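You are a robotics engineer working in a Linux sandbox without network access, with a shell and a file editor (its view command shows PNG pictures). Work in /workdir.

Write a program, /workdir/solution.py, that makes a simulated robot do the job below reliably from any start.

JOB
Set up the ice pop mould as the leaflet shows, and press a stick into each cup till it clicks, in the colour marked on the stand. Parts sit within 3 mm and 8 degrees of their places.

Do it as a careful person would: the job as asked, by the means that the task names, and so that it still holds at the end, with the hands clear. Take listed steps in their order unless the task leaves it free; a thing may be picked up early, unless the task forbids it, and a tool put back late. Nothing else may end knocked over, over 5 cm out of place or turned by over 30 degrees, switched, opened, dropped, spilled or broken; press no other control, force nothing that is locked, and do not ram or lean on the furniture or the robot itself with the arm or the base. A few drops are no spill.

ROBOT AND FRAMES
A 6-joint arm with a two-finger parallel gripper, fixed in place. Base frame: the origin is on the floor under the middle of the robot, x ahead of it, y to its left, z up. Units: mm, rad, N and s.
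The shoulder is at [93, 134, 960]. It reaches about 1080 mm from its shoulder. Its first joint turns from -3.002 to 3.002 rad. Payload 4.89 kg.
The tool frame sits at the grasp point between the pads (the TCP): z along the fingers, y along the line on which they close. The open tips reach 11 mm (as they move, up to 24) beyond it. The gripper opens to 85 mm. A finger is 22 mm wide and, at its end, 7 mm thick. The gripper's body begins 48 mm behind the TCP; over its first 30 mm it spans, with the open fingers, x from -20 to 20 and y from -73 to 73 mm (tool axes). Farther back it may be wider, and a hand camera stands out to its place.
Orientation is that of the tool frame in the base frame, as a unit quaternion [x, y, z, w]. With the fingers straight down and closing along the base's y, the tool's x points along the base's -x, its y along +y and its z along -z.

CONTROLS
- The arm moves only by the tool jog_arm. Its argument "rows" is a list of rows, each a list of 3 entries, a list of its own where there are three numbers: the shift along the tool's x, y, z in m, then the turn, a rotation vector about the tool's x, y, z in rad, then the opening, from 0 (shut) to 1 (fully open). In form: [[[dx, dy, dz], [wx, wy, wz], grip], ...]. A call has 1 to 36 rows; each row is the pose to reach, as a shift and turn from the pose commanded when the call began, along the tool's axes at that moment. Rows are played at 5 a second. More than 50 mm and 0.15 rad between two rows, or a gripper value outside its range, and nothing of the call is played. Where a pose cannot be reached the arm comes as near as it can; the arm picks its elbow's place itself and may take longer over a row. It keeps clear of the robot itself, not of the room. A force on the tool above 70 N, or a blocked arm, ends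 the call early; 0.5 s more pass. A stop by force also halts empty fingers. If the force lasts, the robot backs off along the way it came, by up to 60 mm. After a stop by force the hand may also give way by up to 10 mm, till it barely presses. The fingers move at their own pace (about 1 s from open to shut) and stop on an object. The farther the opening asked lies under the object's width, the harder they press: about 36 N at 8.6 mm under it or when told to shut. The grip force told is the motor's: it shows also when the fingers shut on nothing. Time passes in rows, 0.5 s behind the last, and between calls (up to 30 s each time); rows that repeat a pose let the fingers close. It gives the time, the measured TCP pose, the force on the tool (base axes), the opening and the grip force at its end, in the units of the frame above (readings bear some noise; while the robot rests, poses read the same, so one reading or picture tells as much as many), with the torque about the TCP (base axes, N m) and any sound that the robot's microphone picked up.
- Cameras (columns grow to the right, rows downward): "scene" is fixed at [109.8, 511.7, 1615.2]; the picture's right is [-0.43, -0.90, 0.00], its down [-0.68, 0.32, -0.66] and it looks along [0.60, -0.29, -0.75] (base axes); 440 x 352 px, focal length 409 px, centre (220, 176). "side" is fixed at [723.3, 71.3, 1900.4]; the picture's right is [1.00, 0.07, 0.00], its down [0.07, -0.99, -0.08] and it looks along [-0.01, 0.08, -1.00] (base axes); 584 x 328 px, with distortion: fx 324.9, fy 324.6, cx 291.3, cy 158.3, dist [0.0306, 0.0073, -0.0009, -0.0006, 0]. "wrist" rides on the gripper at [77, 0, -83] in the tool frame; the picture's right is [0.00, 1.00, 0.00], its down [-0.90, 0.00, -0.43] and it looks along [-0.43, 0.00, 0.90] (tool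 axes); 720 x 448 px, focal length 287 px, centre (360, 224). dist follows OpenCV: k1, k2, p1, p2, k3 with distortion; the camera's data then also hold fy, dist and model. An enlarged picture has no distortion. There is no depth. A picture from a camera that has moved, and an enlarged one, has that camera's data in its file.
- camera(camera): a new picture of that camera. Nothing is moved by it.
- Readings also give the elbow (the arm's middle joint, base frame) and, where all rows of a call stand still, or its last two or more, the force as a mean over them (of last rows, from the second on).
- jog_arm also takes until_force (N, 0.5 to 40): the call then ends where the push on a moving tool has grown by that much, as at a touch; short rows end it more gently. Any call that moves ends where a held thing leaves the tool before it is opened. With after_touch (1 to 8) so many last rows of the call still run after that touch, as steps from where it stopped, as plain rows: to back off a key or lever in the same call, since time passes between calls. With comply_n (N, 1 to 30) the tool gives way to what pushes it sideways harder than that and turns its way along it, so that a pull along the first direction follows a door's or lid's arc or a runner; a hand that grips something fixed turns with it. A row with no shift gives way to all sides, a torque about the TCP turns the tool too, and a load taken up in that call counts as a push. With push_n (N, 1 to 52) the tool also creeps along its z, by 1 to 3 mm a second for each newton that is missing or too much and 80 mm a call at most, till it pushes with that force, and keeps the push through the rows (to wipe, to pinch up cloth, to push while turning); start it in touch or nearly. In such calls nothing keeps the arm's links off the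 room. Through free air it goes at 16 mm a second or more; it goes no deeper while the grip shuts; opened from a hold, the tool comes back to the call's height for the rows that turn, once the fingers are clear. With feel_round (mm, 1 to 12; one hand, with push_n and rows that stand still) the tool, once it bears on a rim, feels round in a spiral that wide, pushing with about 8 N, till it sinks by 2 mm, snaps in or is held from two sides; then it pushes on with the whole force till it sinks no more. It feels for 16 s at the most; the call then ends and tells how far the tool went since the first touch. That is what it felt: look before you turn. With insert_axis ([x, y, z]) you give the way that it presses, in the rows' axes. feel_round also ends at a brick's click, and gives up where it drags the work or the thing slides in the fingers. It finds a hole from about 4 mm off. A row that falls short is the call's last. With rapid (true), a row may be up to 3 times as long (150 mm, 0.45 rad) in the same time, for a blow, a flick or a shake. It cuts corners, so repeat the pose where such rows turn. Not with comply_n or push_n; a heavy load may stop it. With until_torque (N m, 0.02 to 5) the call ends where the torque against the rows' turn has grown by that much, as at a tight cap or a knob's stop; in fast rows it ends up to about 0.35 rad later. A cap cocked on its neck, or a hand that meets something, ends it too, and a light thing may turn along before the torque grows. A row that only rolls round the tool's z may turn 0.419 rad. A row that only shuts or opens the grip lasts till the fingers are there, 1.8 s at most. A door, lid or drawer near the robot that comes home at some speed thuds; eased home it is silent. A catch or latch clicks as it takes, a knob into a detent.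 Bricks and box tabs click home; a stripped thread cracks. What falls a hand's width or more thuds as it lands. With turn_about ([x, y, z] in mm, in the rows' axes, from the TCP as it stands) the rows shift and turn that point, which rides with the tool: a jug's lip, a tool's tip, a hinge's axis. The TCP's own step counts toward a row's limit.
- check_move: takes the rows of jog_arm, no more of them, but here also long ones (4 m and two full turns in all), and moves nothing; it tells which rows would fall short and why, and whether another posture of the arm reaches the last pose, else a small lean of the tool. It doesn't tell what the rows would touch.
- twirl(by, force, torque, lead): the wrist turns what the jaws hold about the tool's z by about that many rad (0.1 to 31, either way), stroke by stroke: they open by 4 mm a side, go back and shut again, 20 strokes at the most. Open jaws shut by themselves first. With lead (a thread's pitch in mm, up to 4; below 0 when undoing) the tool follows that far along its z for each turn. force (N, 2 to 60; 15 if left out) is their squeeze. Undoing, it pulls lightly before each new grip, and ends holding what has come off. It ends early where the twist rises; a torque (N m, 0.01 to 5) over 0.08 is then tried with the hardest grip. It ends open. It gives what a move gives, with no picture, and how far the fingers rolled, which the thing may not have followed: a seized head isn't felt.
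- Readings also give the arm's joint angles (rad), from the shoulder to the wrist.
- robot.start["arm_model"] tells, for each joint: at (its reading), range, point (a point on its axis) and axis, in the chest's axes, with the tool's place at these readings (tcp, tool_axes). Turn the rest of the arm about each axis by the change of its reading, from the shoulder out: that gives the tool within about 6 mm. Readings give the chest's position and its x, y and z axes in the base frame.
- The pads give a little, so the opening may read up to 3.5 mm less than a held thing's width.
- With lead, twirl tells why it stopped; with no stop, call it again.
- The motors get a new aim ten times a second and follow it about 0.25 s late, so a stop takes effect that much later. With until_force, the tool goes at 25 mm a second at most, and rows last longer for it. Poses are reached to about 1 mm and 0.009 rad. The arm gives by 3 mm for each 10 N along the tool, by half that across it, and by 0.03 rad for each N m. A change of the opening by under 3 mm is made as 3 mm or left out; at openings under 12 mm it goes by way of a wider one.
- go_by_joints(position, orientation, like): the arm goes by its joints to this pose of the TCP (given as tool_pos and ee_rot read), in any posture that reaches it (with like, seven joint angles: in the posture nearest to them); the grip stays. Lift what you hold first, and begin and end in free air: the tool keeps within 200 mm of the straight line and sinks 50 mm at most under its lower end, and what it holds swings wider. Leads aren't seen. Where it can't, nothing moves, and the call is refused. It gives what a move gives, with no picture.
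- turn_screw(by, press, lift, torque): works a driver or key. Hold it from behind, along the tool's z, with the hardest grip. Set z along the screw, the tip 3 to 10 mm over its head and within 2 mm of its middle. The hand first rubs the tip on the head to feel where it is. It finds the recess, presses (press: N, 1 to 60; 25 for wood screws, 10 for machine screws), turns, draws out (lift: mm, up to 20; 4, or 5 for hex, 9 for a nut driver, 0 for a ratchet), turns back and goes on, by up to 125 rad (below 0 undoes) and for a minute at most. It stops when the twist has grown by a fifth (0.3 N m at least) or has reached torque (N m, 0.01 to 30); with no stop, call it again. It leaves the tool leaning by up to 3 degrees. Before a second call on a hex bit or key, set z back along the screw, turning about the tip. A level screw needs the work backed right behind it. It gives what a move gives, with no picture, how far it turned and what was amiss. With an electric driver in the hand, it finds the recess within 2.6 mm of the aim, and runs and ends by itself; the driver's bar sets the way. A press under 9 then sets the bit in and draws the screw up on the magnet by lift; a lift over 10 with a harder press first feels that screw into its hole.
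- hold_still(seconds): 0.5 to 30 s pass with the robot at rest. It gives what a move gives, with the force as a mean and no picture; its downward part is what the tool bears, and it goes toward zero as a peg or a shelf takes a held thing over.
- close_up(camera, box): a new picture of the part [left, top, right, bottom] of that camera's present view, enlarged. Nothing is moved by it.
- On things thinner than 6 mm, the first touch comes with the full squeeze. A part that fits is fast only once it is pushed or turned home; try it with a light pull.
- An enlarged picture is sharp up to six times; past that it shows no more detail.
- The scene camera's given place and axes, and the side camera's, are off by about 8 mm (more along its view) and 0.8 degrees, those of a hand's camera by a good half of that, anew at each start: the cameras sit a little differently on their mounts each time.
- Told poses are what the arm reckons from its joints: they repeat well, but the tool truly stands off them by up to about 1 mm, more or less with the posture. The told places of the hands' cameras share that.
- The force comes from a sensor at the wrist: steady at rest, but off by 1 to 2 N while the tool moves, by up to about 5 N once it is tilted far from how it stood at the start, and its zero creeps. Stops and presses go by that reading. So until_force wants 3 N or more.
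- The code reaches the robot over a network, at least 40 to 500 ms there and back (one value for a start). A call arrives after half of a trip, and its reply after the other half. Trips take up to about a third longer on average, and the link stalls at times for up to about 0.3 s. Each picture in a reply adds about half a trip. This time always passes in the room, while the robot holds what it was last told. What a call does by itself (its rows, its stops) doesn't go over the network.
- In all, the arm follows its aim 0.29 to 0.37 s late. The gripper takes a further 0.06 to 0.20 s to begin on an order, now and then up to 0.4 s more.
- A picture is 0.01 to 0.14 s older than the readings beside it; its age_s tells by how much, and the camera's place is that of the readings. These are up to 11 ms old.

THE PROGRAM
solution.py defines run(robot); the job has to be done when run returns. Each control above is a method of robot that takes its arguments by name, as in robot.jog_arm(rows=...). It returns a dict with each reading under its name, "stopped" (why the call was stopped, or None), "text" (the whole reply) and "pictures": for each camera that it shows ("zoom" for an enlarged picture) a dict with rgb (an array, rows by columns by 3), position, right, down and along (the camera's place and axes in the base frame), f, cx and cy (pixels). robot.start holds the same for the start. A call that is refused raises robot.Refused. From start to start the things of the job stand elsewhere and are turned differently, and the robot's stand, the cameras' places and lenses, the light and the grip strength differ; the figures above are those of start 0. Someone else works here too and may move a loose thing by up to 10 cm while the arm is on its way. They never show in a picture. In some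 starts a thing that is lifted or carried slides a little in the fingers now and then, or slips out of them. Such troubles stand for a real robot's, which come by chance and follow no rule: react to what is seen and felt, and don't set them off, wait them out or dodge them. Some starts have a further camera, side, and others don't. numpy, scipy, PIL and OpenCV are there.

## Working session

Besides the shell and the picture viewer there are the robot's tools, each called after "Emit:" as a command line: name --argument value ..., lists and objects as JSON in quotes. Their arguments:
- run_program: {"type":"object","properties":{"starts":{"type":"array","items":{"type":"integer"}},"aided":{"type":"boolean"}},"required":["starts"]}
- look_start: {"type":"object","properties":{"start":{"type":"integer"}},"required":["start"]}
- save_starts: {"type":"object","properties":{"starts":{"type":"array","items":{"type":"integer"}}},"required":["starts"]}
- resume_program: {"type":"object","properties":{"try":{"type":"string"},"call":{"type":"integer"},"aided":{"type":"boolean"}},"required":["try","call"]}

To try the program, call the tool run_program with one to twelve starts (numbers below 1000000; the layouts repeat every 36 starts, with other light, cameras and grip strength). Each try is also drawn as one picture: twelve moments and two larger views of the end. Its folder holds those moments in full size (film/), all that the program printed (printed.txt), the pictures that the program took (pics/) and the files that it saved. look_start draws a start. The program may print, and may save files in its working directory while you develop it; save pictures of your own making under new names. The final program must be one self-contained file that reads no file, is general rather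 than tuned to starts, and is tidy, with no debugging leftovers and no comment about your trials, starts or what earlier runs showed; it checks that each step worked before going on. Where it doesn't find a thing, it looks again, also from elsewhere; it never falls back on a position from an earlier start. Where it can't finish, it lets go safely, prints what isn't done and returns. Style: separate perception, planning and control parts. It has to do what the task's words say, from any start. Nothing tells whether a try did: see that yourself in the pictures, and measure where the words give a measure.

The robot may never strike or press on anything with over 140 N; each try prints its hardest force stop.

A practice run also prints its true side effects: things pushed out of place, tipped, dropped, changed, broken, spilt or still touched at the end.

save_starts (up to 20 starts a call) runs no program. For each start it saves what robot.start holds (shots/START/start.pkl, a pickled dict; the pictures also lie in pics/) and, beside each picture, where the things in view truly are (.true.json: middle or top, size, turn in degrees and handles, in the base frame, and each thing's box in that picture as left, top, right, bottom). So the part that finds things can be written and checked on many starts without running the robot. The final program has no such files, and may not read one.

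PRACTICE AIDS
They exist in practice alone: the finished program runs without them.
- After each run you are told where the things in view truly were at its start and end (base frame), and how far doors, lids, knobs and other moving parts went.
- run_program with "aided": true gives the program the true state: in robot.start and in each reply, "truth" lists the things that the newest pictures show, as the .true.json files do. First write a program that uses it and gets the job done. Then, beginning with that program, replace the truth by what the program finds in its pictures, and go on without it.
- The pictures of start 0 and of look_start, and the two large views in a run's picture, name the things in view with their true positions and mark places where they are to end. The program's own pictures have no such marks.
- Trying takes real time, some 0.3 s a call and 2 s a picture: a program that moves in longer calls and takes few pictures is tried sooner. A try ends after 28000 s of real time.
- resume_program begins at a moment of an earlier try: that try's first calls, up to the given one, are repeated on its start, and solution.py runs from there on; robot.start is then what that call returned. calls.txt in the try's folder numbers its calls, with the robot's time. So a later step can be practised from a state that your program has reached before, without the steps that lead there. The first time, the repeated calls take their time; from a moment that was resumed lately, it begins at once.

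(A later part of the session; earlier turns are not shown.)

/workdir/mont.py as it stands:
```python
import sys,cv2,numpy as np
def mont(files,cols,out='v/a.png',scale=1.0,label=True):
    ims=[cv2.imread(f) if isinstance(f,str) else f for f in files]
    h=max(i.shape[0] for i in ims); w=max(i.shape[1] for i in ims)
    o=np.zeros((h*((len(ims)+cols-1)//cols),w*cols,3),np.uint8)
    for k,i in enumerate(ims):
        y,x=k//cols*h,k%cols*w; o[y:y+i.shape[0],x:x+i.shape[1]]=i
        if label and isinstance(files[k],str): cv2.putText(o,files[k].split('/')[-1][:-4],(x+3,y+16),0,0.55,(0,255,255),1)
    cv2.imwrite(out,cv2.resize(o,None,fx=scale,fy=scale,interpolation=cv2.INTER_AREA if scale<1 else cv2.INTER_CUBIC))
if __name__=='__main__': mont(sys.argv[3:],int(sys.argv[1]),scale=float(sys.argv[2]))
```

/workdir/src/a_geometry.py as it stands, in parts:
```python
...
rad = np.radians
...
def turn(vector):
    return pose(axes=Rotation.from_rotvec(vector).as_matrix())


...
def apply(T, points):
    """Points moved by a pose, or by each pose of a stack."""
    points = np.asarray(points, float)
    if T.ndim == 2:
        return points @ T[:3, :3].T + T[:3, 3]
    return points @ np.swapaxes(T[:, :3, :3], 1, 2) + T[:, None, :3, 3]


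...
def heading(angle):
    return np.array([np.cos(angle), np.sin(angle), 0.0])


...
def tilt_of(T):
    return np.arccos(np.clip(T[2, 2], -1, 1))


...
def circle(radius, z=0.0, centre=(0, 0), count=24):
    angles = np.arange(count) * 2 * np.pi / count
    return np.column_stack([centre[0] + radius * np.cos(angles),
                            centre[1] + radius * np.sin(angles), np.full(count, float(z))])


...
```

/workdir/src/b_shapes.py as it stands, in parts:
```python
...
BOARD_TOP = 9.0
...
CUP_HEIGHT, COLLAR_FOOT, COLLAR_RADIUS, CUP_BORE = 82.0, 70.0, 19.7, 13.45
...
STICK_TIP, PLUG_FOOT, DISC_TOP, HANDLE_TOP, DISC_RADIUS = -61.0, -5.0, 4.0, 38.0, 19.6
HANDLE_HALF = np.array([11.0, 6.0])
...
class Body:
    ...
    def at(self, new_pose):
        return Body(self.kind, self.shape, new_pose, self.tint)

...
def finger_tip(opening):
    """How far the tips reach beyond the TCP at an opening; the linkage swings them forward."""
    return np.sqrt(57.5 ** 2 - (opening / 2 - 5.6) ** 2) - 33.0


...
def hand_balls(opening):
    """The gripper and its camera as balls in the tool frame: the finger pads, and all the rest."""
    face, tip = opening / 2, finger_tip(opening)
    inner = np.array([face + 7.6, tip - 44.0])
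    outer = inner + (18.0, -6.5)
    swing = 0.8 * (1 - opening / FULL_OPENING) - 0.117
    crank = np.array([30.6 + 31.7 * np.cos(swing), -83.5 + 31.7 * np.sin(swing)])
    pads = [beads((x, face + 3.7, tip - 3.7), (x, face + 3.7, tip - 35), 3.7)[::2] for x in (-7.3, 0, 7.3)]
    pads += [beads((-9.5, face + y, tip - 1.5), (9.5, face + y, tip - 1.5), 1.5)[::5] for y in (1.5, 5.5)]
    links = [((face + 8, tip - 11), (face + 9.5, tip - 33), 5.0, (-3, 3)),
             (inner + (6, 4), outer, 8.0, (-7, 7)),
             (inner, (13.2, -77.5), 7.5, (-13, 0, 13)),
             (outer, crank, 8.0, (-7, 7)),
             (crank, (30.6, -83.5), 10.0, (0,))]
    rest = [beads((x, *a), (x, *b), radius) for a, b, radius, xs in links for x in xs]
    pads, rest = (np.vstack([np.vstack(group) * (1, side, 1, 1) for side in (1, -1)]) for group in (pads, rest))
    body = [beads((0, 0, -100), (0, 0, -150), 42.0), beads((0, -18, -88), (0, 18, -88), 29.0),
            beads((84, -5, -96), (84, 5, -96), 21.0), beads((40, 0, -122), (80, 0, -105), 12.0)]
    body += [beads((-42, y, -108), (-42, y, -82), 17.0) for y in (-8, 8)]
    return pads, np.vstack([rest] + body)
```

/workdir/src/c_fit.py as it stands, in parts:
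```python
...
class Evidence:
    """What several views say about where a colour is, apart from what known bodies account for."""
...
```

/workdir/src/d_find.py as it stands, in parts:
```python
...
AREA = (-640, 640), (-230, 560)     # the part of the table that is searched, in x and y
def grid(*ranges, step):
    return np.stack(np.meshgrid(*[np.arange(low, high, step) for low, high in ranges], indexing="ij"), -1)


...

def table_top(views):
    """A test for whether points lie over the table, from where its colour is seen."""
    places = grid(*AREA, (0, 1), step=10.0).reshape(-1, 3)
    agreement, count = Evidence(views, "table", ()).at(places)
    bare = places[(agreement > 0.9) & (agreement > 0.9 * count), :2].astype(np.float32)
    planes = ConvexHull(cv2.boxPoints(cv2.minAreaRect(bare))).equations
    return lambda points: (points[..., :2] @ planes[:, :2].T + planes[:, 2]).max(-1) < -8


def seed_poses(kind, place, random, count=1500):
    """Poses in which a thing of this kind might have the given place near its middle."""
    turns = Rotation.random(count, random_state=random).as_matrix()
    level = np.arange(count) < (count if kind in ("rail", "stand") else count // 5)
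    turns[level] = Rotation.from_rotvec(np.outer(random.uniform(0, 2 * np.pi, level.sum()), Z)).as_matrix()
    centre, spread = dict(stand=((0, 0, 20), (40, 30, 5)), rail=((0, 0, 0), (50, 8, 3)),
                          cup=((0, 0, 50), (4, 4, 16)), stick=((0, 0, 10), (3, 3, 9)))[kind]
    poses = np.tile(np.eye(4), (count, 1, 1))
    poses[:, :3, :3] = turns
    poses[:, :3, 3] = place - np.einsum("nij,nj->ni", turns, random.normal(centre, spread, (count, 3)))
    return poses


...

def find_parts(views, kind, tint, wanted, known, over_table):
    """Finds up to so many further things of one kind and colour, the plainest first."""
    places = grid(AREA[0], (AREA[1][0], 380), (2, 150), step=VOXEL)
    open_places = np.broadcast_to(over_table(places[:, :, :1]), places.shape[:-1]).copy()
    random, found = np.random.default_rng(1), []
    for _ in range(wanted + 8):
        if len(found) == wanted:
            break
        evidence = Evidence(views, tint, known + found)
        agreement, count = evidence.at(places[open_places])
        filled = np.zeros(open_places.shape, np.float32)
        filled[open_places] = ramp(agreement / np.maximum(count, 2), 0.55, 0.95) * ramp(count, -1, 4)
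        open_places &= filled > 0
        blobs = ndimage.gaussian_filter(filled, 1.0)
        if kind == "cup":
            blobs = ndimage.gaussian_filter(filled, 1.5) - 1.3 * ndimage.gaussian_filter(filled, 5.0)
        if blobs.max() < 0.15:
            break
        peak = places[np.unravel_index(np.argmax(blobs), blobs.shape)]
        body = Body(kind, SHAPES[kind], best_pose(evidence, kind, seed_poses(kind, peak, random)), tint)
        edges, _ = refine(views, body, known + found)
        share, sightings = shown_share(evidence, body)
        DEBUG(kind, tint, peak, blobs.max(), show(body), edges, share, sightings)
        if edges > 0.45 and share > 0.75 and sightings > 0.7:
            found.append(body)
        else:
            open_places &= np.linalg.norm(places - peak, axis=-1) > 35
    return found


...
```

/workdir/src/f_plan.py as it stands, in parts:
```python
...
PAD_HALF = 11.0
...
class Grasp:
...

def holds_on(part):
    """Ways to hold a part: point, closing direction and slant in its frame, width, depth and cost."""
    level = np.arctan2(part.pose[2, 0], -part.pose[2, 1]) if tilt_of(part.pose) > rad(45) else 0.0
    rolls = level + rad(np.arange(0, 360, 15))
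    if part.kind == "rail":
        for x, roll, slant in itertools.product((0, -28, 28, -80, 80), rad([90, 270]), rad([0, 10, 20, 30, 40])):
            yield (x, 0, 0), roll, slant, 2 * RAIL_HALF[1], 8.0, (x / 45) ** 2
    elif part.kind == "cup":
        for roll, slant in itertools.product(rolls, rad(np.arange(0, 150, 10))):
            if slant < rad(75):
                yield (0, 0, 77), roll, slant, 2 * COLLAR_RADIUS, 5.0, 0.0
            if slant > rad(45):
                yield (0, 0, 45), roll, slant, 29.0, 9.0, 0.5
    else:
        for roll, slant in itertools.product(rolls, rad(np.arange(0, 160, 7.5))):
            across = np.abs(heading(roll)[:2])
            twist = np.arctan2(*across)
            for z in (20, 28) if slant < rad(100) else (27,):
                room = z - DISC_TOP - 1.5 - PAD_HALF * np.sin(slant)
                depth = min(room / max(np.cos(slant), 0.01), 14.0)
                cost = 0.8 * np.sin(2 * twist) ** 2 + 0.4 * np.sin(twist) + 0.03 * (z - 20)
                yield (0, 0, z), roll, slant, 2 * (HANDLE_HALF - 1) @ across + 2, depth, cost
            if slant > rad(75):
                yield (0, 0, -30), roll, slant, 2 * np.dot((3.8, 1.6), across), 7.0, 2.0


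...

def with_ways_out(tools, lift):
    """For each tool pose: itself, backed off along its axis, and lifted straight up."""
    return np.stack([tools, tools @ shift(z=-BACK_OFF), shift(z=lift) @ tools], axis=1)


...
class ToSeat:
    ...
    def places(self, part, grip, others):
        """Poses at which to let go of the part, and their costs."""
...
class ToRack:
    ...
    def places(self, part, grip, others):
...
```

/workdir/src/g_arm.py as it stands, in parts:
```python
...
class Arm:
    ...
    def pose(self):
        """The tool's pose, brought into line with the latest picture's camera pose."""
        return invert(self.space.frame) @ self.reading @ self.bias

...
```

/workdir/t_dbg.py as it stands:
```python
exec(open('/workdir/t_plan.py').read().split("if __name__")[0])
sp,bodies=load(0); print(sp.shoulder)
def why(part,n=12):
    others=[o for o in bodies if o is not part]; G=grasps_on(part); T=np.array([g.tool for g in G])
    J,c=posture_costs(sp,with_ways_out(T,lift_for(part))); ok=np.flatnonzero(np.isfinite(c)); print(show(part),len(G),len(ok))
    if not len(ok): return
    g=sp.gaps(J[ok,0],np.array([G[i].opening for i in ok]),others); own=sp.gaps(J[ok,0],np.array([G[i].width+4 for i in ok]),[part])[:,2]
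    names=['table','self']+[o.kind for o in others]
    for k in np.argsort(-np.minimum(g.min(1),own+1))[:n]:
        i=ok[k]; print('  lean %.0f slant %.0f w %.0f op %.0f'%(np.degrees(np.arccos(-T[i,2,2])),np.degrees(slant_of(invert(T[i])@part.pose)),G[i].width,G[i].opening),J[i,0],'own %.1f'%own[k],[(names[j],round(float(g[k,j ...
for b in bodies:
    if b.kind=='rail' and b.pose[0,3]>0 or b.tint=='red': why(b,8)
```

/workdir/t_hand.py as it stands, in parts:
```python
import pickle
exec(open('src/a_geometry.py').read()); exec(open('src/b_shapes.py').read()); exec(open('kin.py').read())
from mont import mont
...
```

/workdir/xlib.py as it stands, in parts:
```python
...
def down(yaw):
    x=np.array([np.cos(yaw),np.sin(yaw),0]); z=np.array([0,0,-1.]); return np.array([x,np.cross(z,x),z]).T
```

```bash
cd /workdir && python3 - <<'E'
s=open('src/d_find.py').read()
s=s.replace('''    places = grid(*AREA, (0, 1), step=10.0).reshape(-1, 3)
    agreement, count = Evidence(views, "table", ()).at(places)
    bare = places[(agreement > 0.9) & (agreement > 0.9 * count), :2].astype(np.float32)
    planes = ConvexHull(cv2.boxPoints(cv2.minAreaRect(bare))).equations
''','''    places = grid(*AREA, (0, 1), step=10.0)[:, :, 0]
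    agreement, count = Evidence(views, "table", ()).at(places)
    bare = ndimage.binary_opening((agreement > 0.9) & (agreement > 0.7 * count), np.ones((3, 3)))
    patches = ndimage.label(bare)[0]
    bare = places[patches == np.argmax(np.bincount(patches[bare])), :2].astype(np.float32)
    planes = ConvexHull(cv2.boxPoints(cv2.minAreaRect(bare))).equations
''').replace(".max(-1) < -8",".max(-1) < -10")
open('src/d_find.py','w').write(s)
s=open('src/b_shapes.py').read()
s=s.replace('''             (inner + (6, 4), outer, 8.0, (-7, 7)),
''','''             (inner + (4, 6), outer, 6.0, (-8, 0, 8)),
''').replace('''             (outer, crank, 8.0, (-7, 7)),
''','''             (outer, crank, 6.0, (-8, 0, 8)),
''').replace("(crank, (30.6, -83.5), 10.0, (0,))]","(crank, (30.6, -83.5), 9.0, (-4, 4))]")
open('src/b_shapes.py','w').write(s)
s=open('src/f_plan.py').read()
a=s.index('def holds_on'); b=s.index('def with_ways_out')
s=s[:a]+'''def jaw_axes(roll, slant, bank=0.0):
    """Tool axes in a part's frame: closing along heading(roll), and slanted off straight down."""
    approach = np.sin(slant) * np.cross(Z, heading(roll)) - np.cos(slant) * Z
    return np.column_stack([np.cross(heading(roll), approach), heading(roll), approach]) @ turn(bank * X)[:3, :3]


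def holds_on(part):
    """Ways to hold a part: a point and tool axes in its frame, its width, the depth and the cost."""
    level = np.arctan2(part.pose[2, 0], -part.pose[2, 1]) if tilt_of(part.pose) > rad(45) else 0.0
    rolls = level + rad(np.arange(0, 360, 15))
    if part.kind == "rail":
        for x, slant, bank in itertools.product((0, -25, 25, -55, 55, -80, 80), range(-30, 31, 10), (0, -4, 4, -8, 8)):
            for depth in (8.0, 3.5):
                yield (x, 0, 0), jaw_axes(np.pi / 2, rad(slant), rad(bank)), 44.0, depth, (x / 45) ** 2 + (bank / 6) ** 2
    elif part.kind == "cup":
        for roll, slant in itertools.product(rolls, rad(np.arange(0, 150, 10))):
            if slant < rad(75):
                yield (0, 0, 77), jaw_axes(roll, slant), 2 * COLLAR_RADIUS, 5.0, 0.0
            if slant > rad(45):
                yield (0, 0, 45), jaw_axes(roll, slant), 29.0, 9.0, 0.5
    else:
        for roll, slant in itertools.product(rolls, rad(np.arange(0, 160, 7.5))):
            across = np.abs(heading(roll)[:2])
            twist = np.arctan2(*across)
            for z in (20, 28) if slant < rad(100) else (27,):
                room = z - DISC_TOP - 1.5 - PAD_HALF * np.sin(slant)
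                depth = min(room / max(np.cos(slant), 0.01), 14.0)
                cost = 0.8 * np.sin(2 * twist) ** 2 + 0.4 * np.sin(twist) + 0.03 * (z - 20)
                yield (0, 0, z), jaw_axes(roll, slant), 2 * (HANDLE_HALF - 1) @ across + 2, depth, cost
            for z in (-25, -42) if slant > rad(75) else ():
                yield (0, 0, z), jaw_axes(roll, slant), 2 * np.dot((3.8, 1.6), across), 7.0, 1.5 - z / 50


def grasps_on(part):
    """Grasps from above, each as deep as the surface under the part allows."""
    grasps = []
    for point, axes, width, most, cost in holds_on(part):
        point, axes = apply(part.pose, point), part.pose[:3, :3] @ axes
        if axes[2, 2] > -0.45 or abs(axes[2, 1]) > 0.8:
            continue
        for play, extra in ((14.0, 0.0), (7.0, 0.8)):
            corner = PAD_HALF * abs(axes[2, 0]) + ((width + play) / 2 + 7.5) * abs(axes[2, 1])
            depths = {min(most, (point[2] - floor - 1.8 - corner) / -axes[2, 2]) for floor in (0, BOARD_TOP)}
            for depth in (depth for depth in depths if depth >= 1):
                tool = pose(point + (depth - finger_tip(width)) * axes[:, 2], axes)
                grasps += [Grasp(either, width, 2 * round((width + play) / 2), cost + extra + 2 * np.exp(-depth / 3))
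                           for either in (tool, tool * (-1, -1, 1, 1))]
    return grasps


'''+s[b:]
open('src/f_plan.py','w').write(s)
E
python3 t_find.py | grep -c ^12; python3 t_dbg.py
```

```text
9
[-316.92 -647.63  220.45]
rail blue [225.1 101.7  26. ] yaw -0 tilt 0.0 head -4 2184 976
  lean 11 slant 11 w 44 op 58 [0.13 1.15 0.72 1.92 1.75 0.92] own 1.8 [('board', 3.6), ('stand', 7.3), ('stick', 12.8)]
  lean 11 slant 11 w 44 op 58 [ 0.13  1.15  0.72  1.92  1.75 -2.22] own 1.8 [('board', 3.6), ('stand', 7.3), ('stick', 12.8)]
  lean 11 slant 11 w 44 op 52 [0.13 1.15 0.72 1.92 1.75 0.92] own 1.8 [('board', 4.5), ('stand', 8.5), ('stick', 14.5)]
  lean 11 slant 11 w 44 op 52 [ 0.13  1.15  0.72  1.92  1.75 -2.22] own 1.8 [('board', 4.5), ('stand', 8.5), ('stick', 14.5)]
  lean 4 slant 4 w 44 op 52 [0.09 1.23 0.53 1.7  1.62 0.88] own 1.8 [('board', 2.6), ('stick', 7.7), ('stand', 15.5)]
  lean 4 slant 4 w 44 op 52 [ 0.09  1.23  0.53  1.7   1.62 -2.26] own 1.8 [('board', 2.6), ('stick', 7.7), ('stand', 15.5)]
  lean 13 slant 13 w 44 op 58 [ 0.15  1.21  0.59  1.79  1.79 -2.2 ] own 1.6 [('stand', 8.0), ('board', 8.1), ('stick', 15.7)]
  lean 13 slant 13 w 44 op 58 [0.15 1.21 0.59 1.79 1.79 0.94] own 1.6 [('stand', 8.0), ('board', 8.1), ('stick', 15.7)]
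stick red [393.8 -59.3  19.3] yaw -24 tilt 110.4 head 68 814 507
  lean 31 slant 128 w 8 op 22 [-0.41  1.23  0.62  1.78  1.03  2.57] own 2.1 [('table', 12.2), ('clutter', 23.7), ('board', 32.7)]
  lean 31 slant 128 w 8 op 16 [-0.41  1.23  0.62  1.78  1.03 -0.57] own 2.1 [('table', 13.5), ('clutter', 23.7), ('board', 33.9)]
  lean 31 slant 128 w 8 op 16 [-0.41  1.23  0.62  1.78  1.03  2.57] own 2.1 [('table', 13.5), ('clutter', 23.7), ('board', 33.9)]
  lean 31 slant 128 w 8 op 22 [-0.41  1.23  0.62  1.78  1.03 -0.57] own 2.1 [('table', 12.2), ('clutter', 23.7), ('board', 32.7)]
  lean 31 slant 128 w 8 op 22 [-0.42  1.17  0.71  1.81  1.03  2.56] own 2.1 [('table', 18.1), ('clutter', 20.6), ('board', 36.8)]
  lean 31 slant 128 w 8 op 16 [-0.42  1.17  0.71  1.81  1.03 -0.58] own 2.1 [('table', 19.4), ('clutter', 22.1), ('board', 39.3)]
  lean 31 slant 128 w 8 op 16 [-0.42  1.17  0.71  1.81  1.03  2.56] own 2.1 [('table', 19.4), ('clutter', 20.6), ('board', 39.3)]
  lean 31 slant 128 w 8 op 22 [-0.42  1.17  0.71  1.81  1.03 -0.58] own 2.1 [('table', 18.1), ('clutter', 20.6), ('board', 36.8)]
stick red [367.3  -3.8  19.3] yaw 67 tilt 84.8 head -176 1200 494
  lean 15 slant 82 w 6 op 14 [-0.25  1.34  0.39  1.89  1.36 -2.63] own 2.0 [('stick', 3.2), ('table', 11.2), ('stick', 17.0)]
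  lean 15 slant 82 w 6 op 20 [-0.25  1.34  0.39  1.89  1.36 -2.63] own 2.0 [('stick', 1.3), ('table', 11.4), ('stick', 17.2)]
  lean 15 slant 82 w 6 op 20 [-0.25  1.34  0.39  1.89  1.36  0.51] own 2.0 [('stick', 1.1), ('stick', 1.3), ('table', 11.4)]
  lean 15 slant 82 w 6 op 14 [-0.24  1.35  0.38  1.89  1.36 -2.63] own 1.9 [('stick', 1.1), ('table', 6.7), ('stick', 16.4)]
  lean 15 slant 82 w 6 op 14 [-0.25  1.34  0.39  1.89  1.36  0.51] own 2.0 [('stick', 0.3), ('stick', 3.2), ('table', 11.2)]
  lean 15 slant 82 w 6 op 20 [-0.24  1.35  0.38  1.89  1.36 -2.63] own 1.9 [('stick', -1.3), ('table', 6.0), ('stick', 16.4)]
  lean 33 slant 98 w 23 op 36 [-0.32  1.27  0.57  1.84  1.    0.38] own 2.7 [('board', -1.3), ('table', 3.9), ('stick', 4.9)]
  lean 33 slant 98 w 23 op 36 [-0.32  1.27  0.57  1.84  1.   -2.76] own 2.7 [('board', -1.3), ('table', 3.9), ('stick', 4.9)]
```

View /workdir/v/a.png

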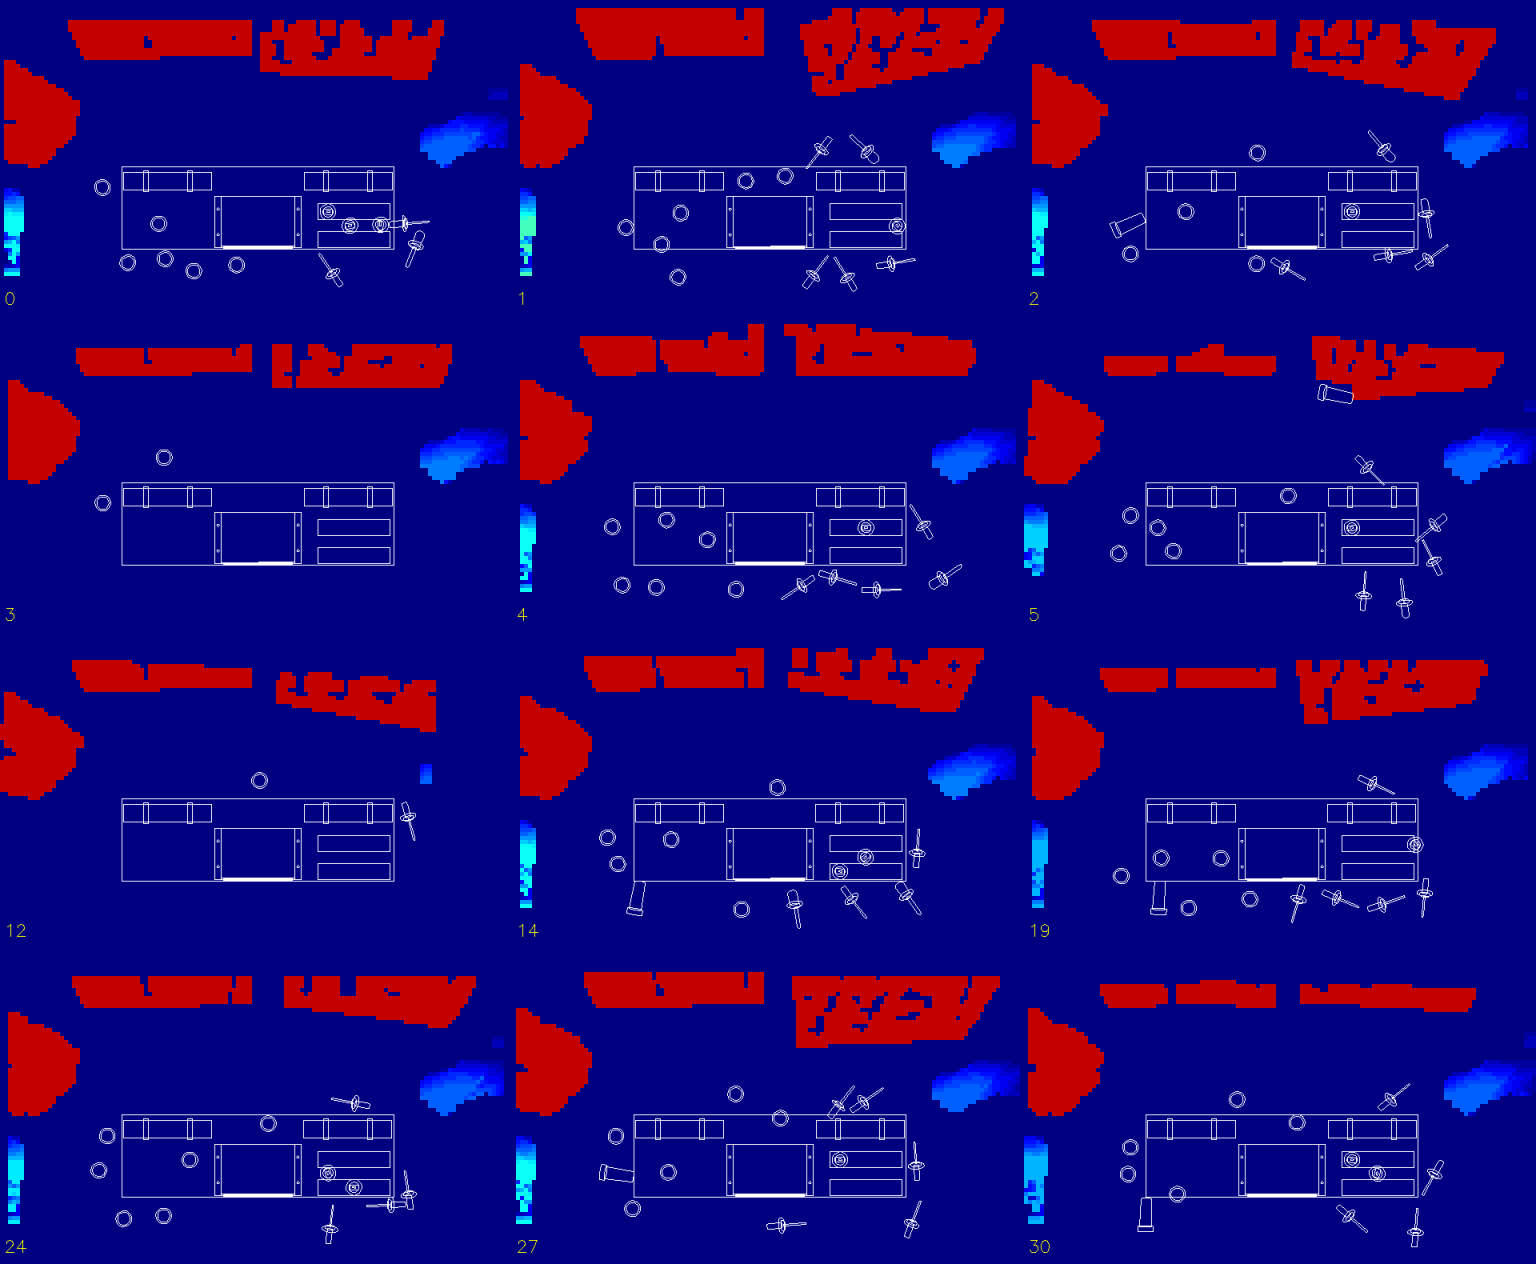

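```bash
cd /workdir && python3 - <<'E'
s=open('src/d_find.py').read()
a=s.index('def table_top'); b=s.index('def seed_poses')
s=s[:a]+'''def table_top(views):
    """A test for whether points lie behind the table's front edge, from where its colour is seen."""
    places = grid(*AREA, (0, 1), step=10.0)[:, :, 0]
    agreement, count = Evidence(views, "table", ()).at(places)
    bare = ndimage.binary_opening((agreement > 1.5) & (agreement > 0.9 * count), np.ones((2, 2)))
    sides = ConvexHull(cv2.boxPoints(cv2.minAreaRect(places[bare, :2].astype(np.float32)))).equations
    front = sides[np.argmin(sides[:, 1])]
    return lambda points: points[..., :2] @ front[:2] + front[2] < -8


'''+s[b:]
s=s.replace('''def find_parts(''','''def halo_share(views, body, others):
    """How much of a narrow band round the body's outline has the body's own colour."""
    ring = np.vstack([circle(radius + 7, z, count=12) for radius, z in ((13, 5), (14, 30), (15, 55), (20, 76))])
    agreement, count = Evidence(views, body.tint, [*others, body]).at(apply(body.pose, ring))
    return agreement.sum() / max(count.sum(), 1)


def find_parts(''')
s=s.replace("edges, share, sightings)\n","edges, share, sightings, halo_share(views, body, known+found))\n")
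s=s.replace("        if len(found) == wanted:","        if len(found) == wanted+EXTRA:")
open('src/d_find.py','w').write(s)
E
echo "EXTRA=0" >> tl.py; sed -i 's/^VERB=.-v. in sys.argv/&; EXTRA=2*("-x" in sys.argv)/' t_find.py; python3 t_find.py -v -x > v/out.txt; grep -c '^12' v/out.txt; python3 - <<'E'
import re,numpy as np
rows={'cup':[],'stick':[]}
for l in open('/workdir/v/out.txt'):
    m=re.match(r'\s+(cup|stick) \w+ \[(.*?)\] (\S+) .*\[(.*?)\] .* head \S+ (\S+) (\S+) (\S+) (\S+)',l)
    if m: rows[m[1]].append([*map(float,m[4].split()),float(m[3]),*map(float,m.groups()[4:])])
np.set_printoptions(precision=2,suppress=True,linewidth=200)
for k,r in rows.items():
    r=np.array(r); real=(r[:,4]>0.45)&(r[:,5]>.75)&(r[:,1]<260)&(r[:,0]<450)
    print(k,real.sum(),'blob edges share sight halo'); print(np.percentile(r[real,3:],[0,5,50,95,100],axis=0)); g=r[~real]; print(len(g)); print(g[np.argsort(-g[:,4])[:10]])
E
```

```text
12
cup 72 blob edges share sight halo
[[0.38 0.65 0.8  1.91 0.  ]
 [0.43 0.76 0.87 2.69 0.  ]
 [0.5  0.85 0.94 3.99 0.  ]
 [0.57 0.89 0.99 6.65 0.11]
 [0.61 0.92 1.   6.97 0.13]]
96
[[403.5  378.8   26.8    0.37   0.45   1.     3.97   0.74]
 [107.4  382.6    7.7    0.45   0.42   0.97   4.97   0.4 ]
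 [392.8  310.    31.9    0.47   0.42   1.     3.97   0.65]
 [182.3  357.6   24.4    0.35   0.42   0.96   4.     0.87]
 [604.   205.2    9.7    0.35   0.42   0.87   2.94   0.37]
 [602.3  204.    12.5    0.36   0.41   0.87   2.69   0.3 ]
 [350.1  336.3   19.7    0.4    0.41   1.     3.41   0.72]
 [376.5  351.9   34.3    0.47   0.41   0.99   4.     0.67]
 [412.3  327.2   18.9    0.43   0.4    1.     3.94   0.58]
 [302.9  418.6    8.7    0.32   0.38   0.96   3.28   0.3 ]]
stick 72 blob edges share sight halo
[[0.52 0.57 0.85 1.98 0.  ]
 [0.57 0.68 0.88 2.25 0.  ]
 [0.88 0.75 0.98 4.1  0.  ]
 [0.97 0.83 1.   6.23 0.07]
 [0.98 0.84 1.   6.95 0.27]]
35
[[173.1  424.4   97.9    0.15   0.64   0.55   0.67   0.  ]
 [328.7  435.1   88.9    0.2    0.63   0.62   0.33   0.01]
 [211.3  411.9   92.1    0.19   0.62   0.52   1.07   0.01]
 [221.8  417.6  129.2    0.2    0.62   0.     0.05   0.  ]
 [383.4  361.6  100.5    0.3    0.6    0.55   0.29   0.06]
 [244.7  414.5  120.     0.4    0.51   0.     0.07   0.02]
 [275.3  406.8   95.8    0.22   0.45   0.44   0.81   0.03]
 [341.4  346.3   96.9    0.17   0.44   0.34   1.29   0.  ]
 [391.9  338.9   85.8    0.21   0.4    0.3    1.26   0.02]
 [283.3  419.6   98.8    0.16   0.4    0.49   0.45   0.03]]
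```

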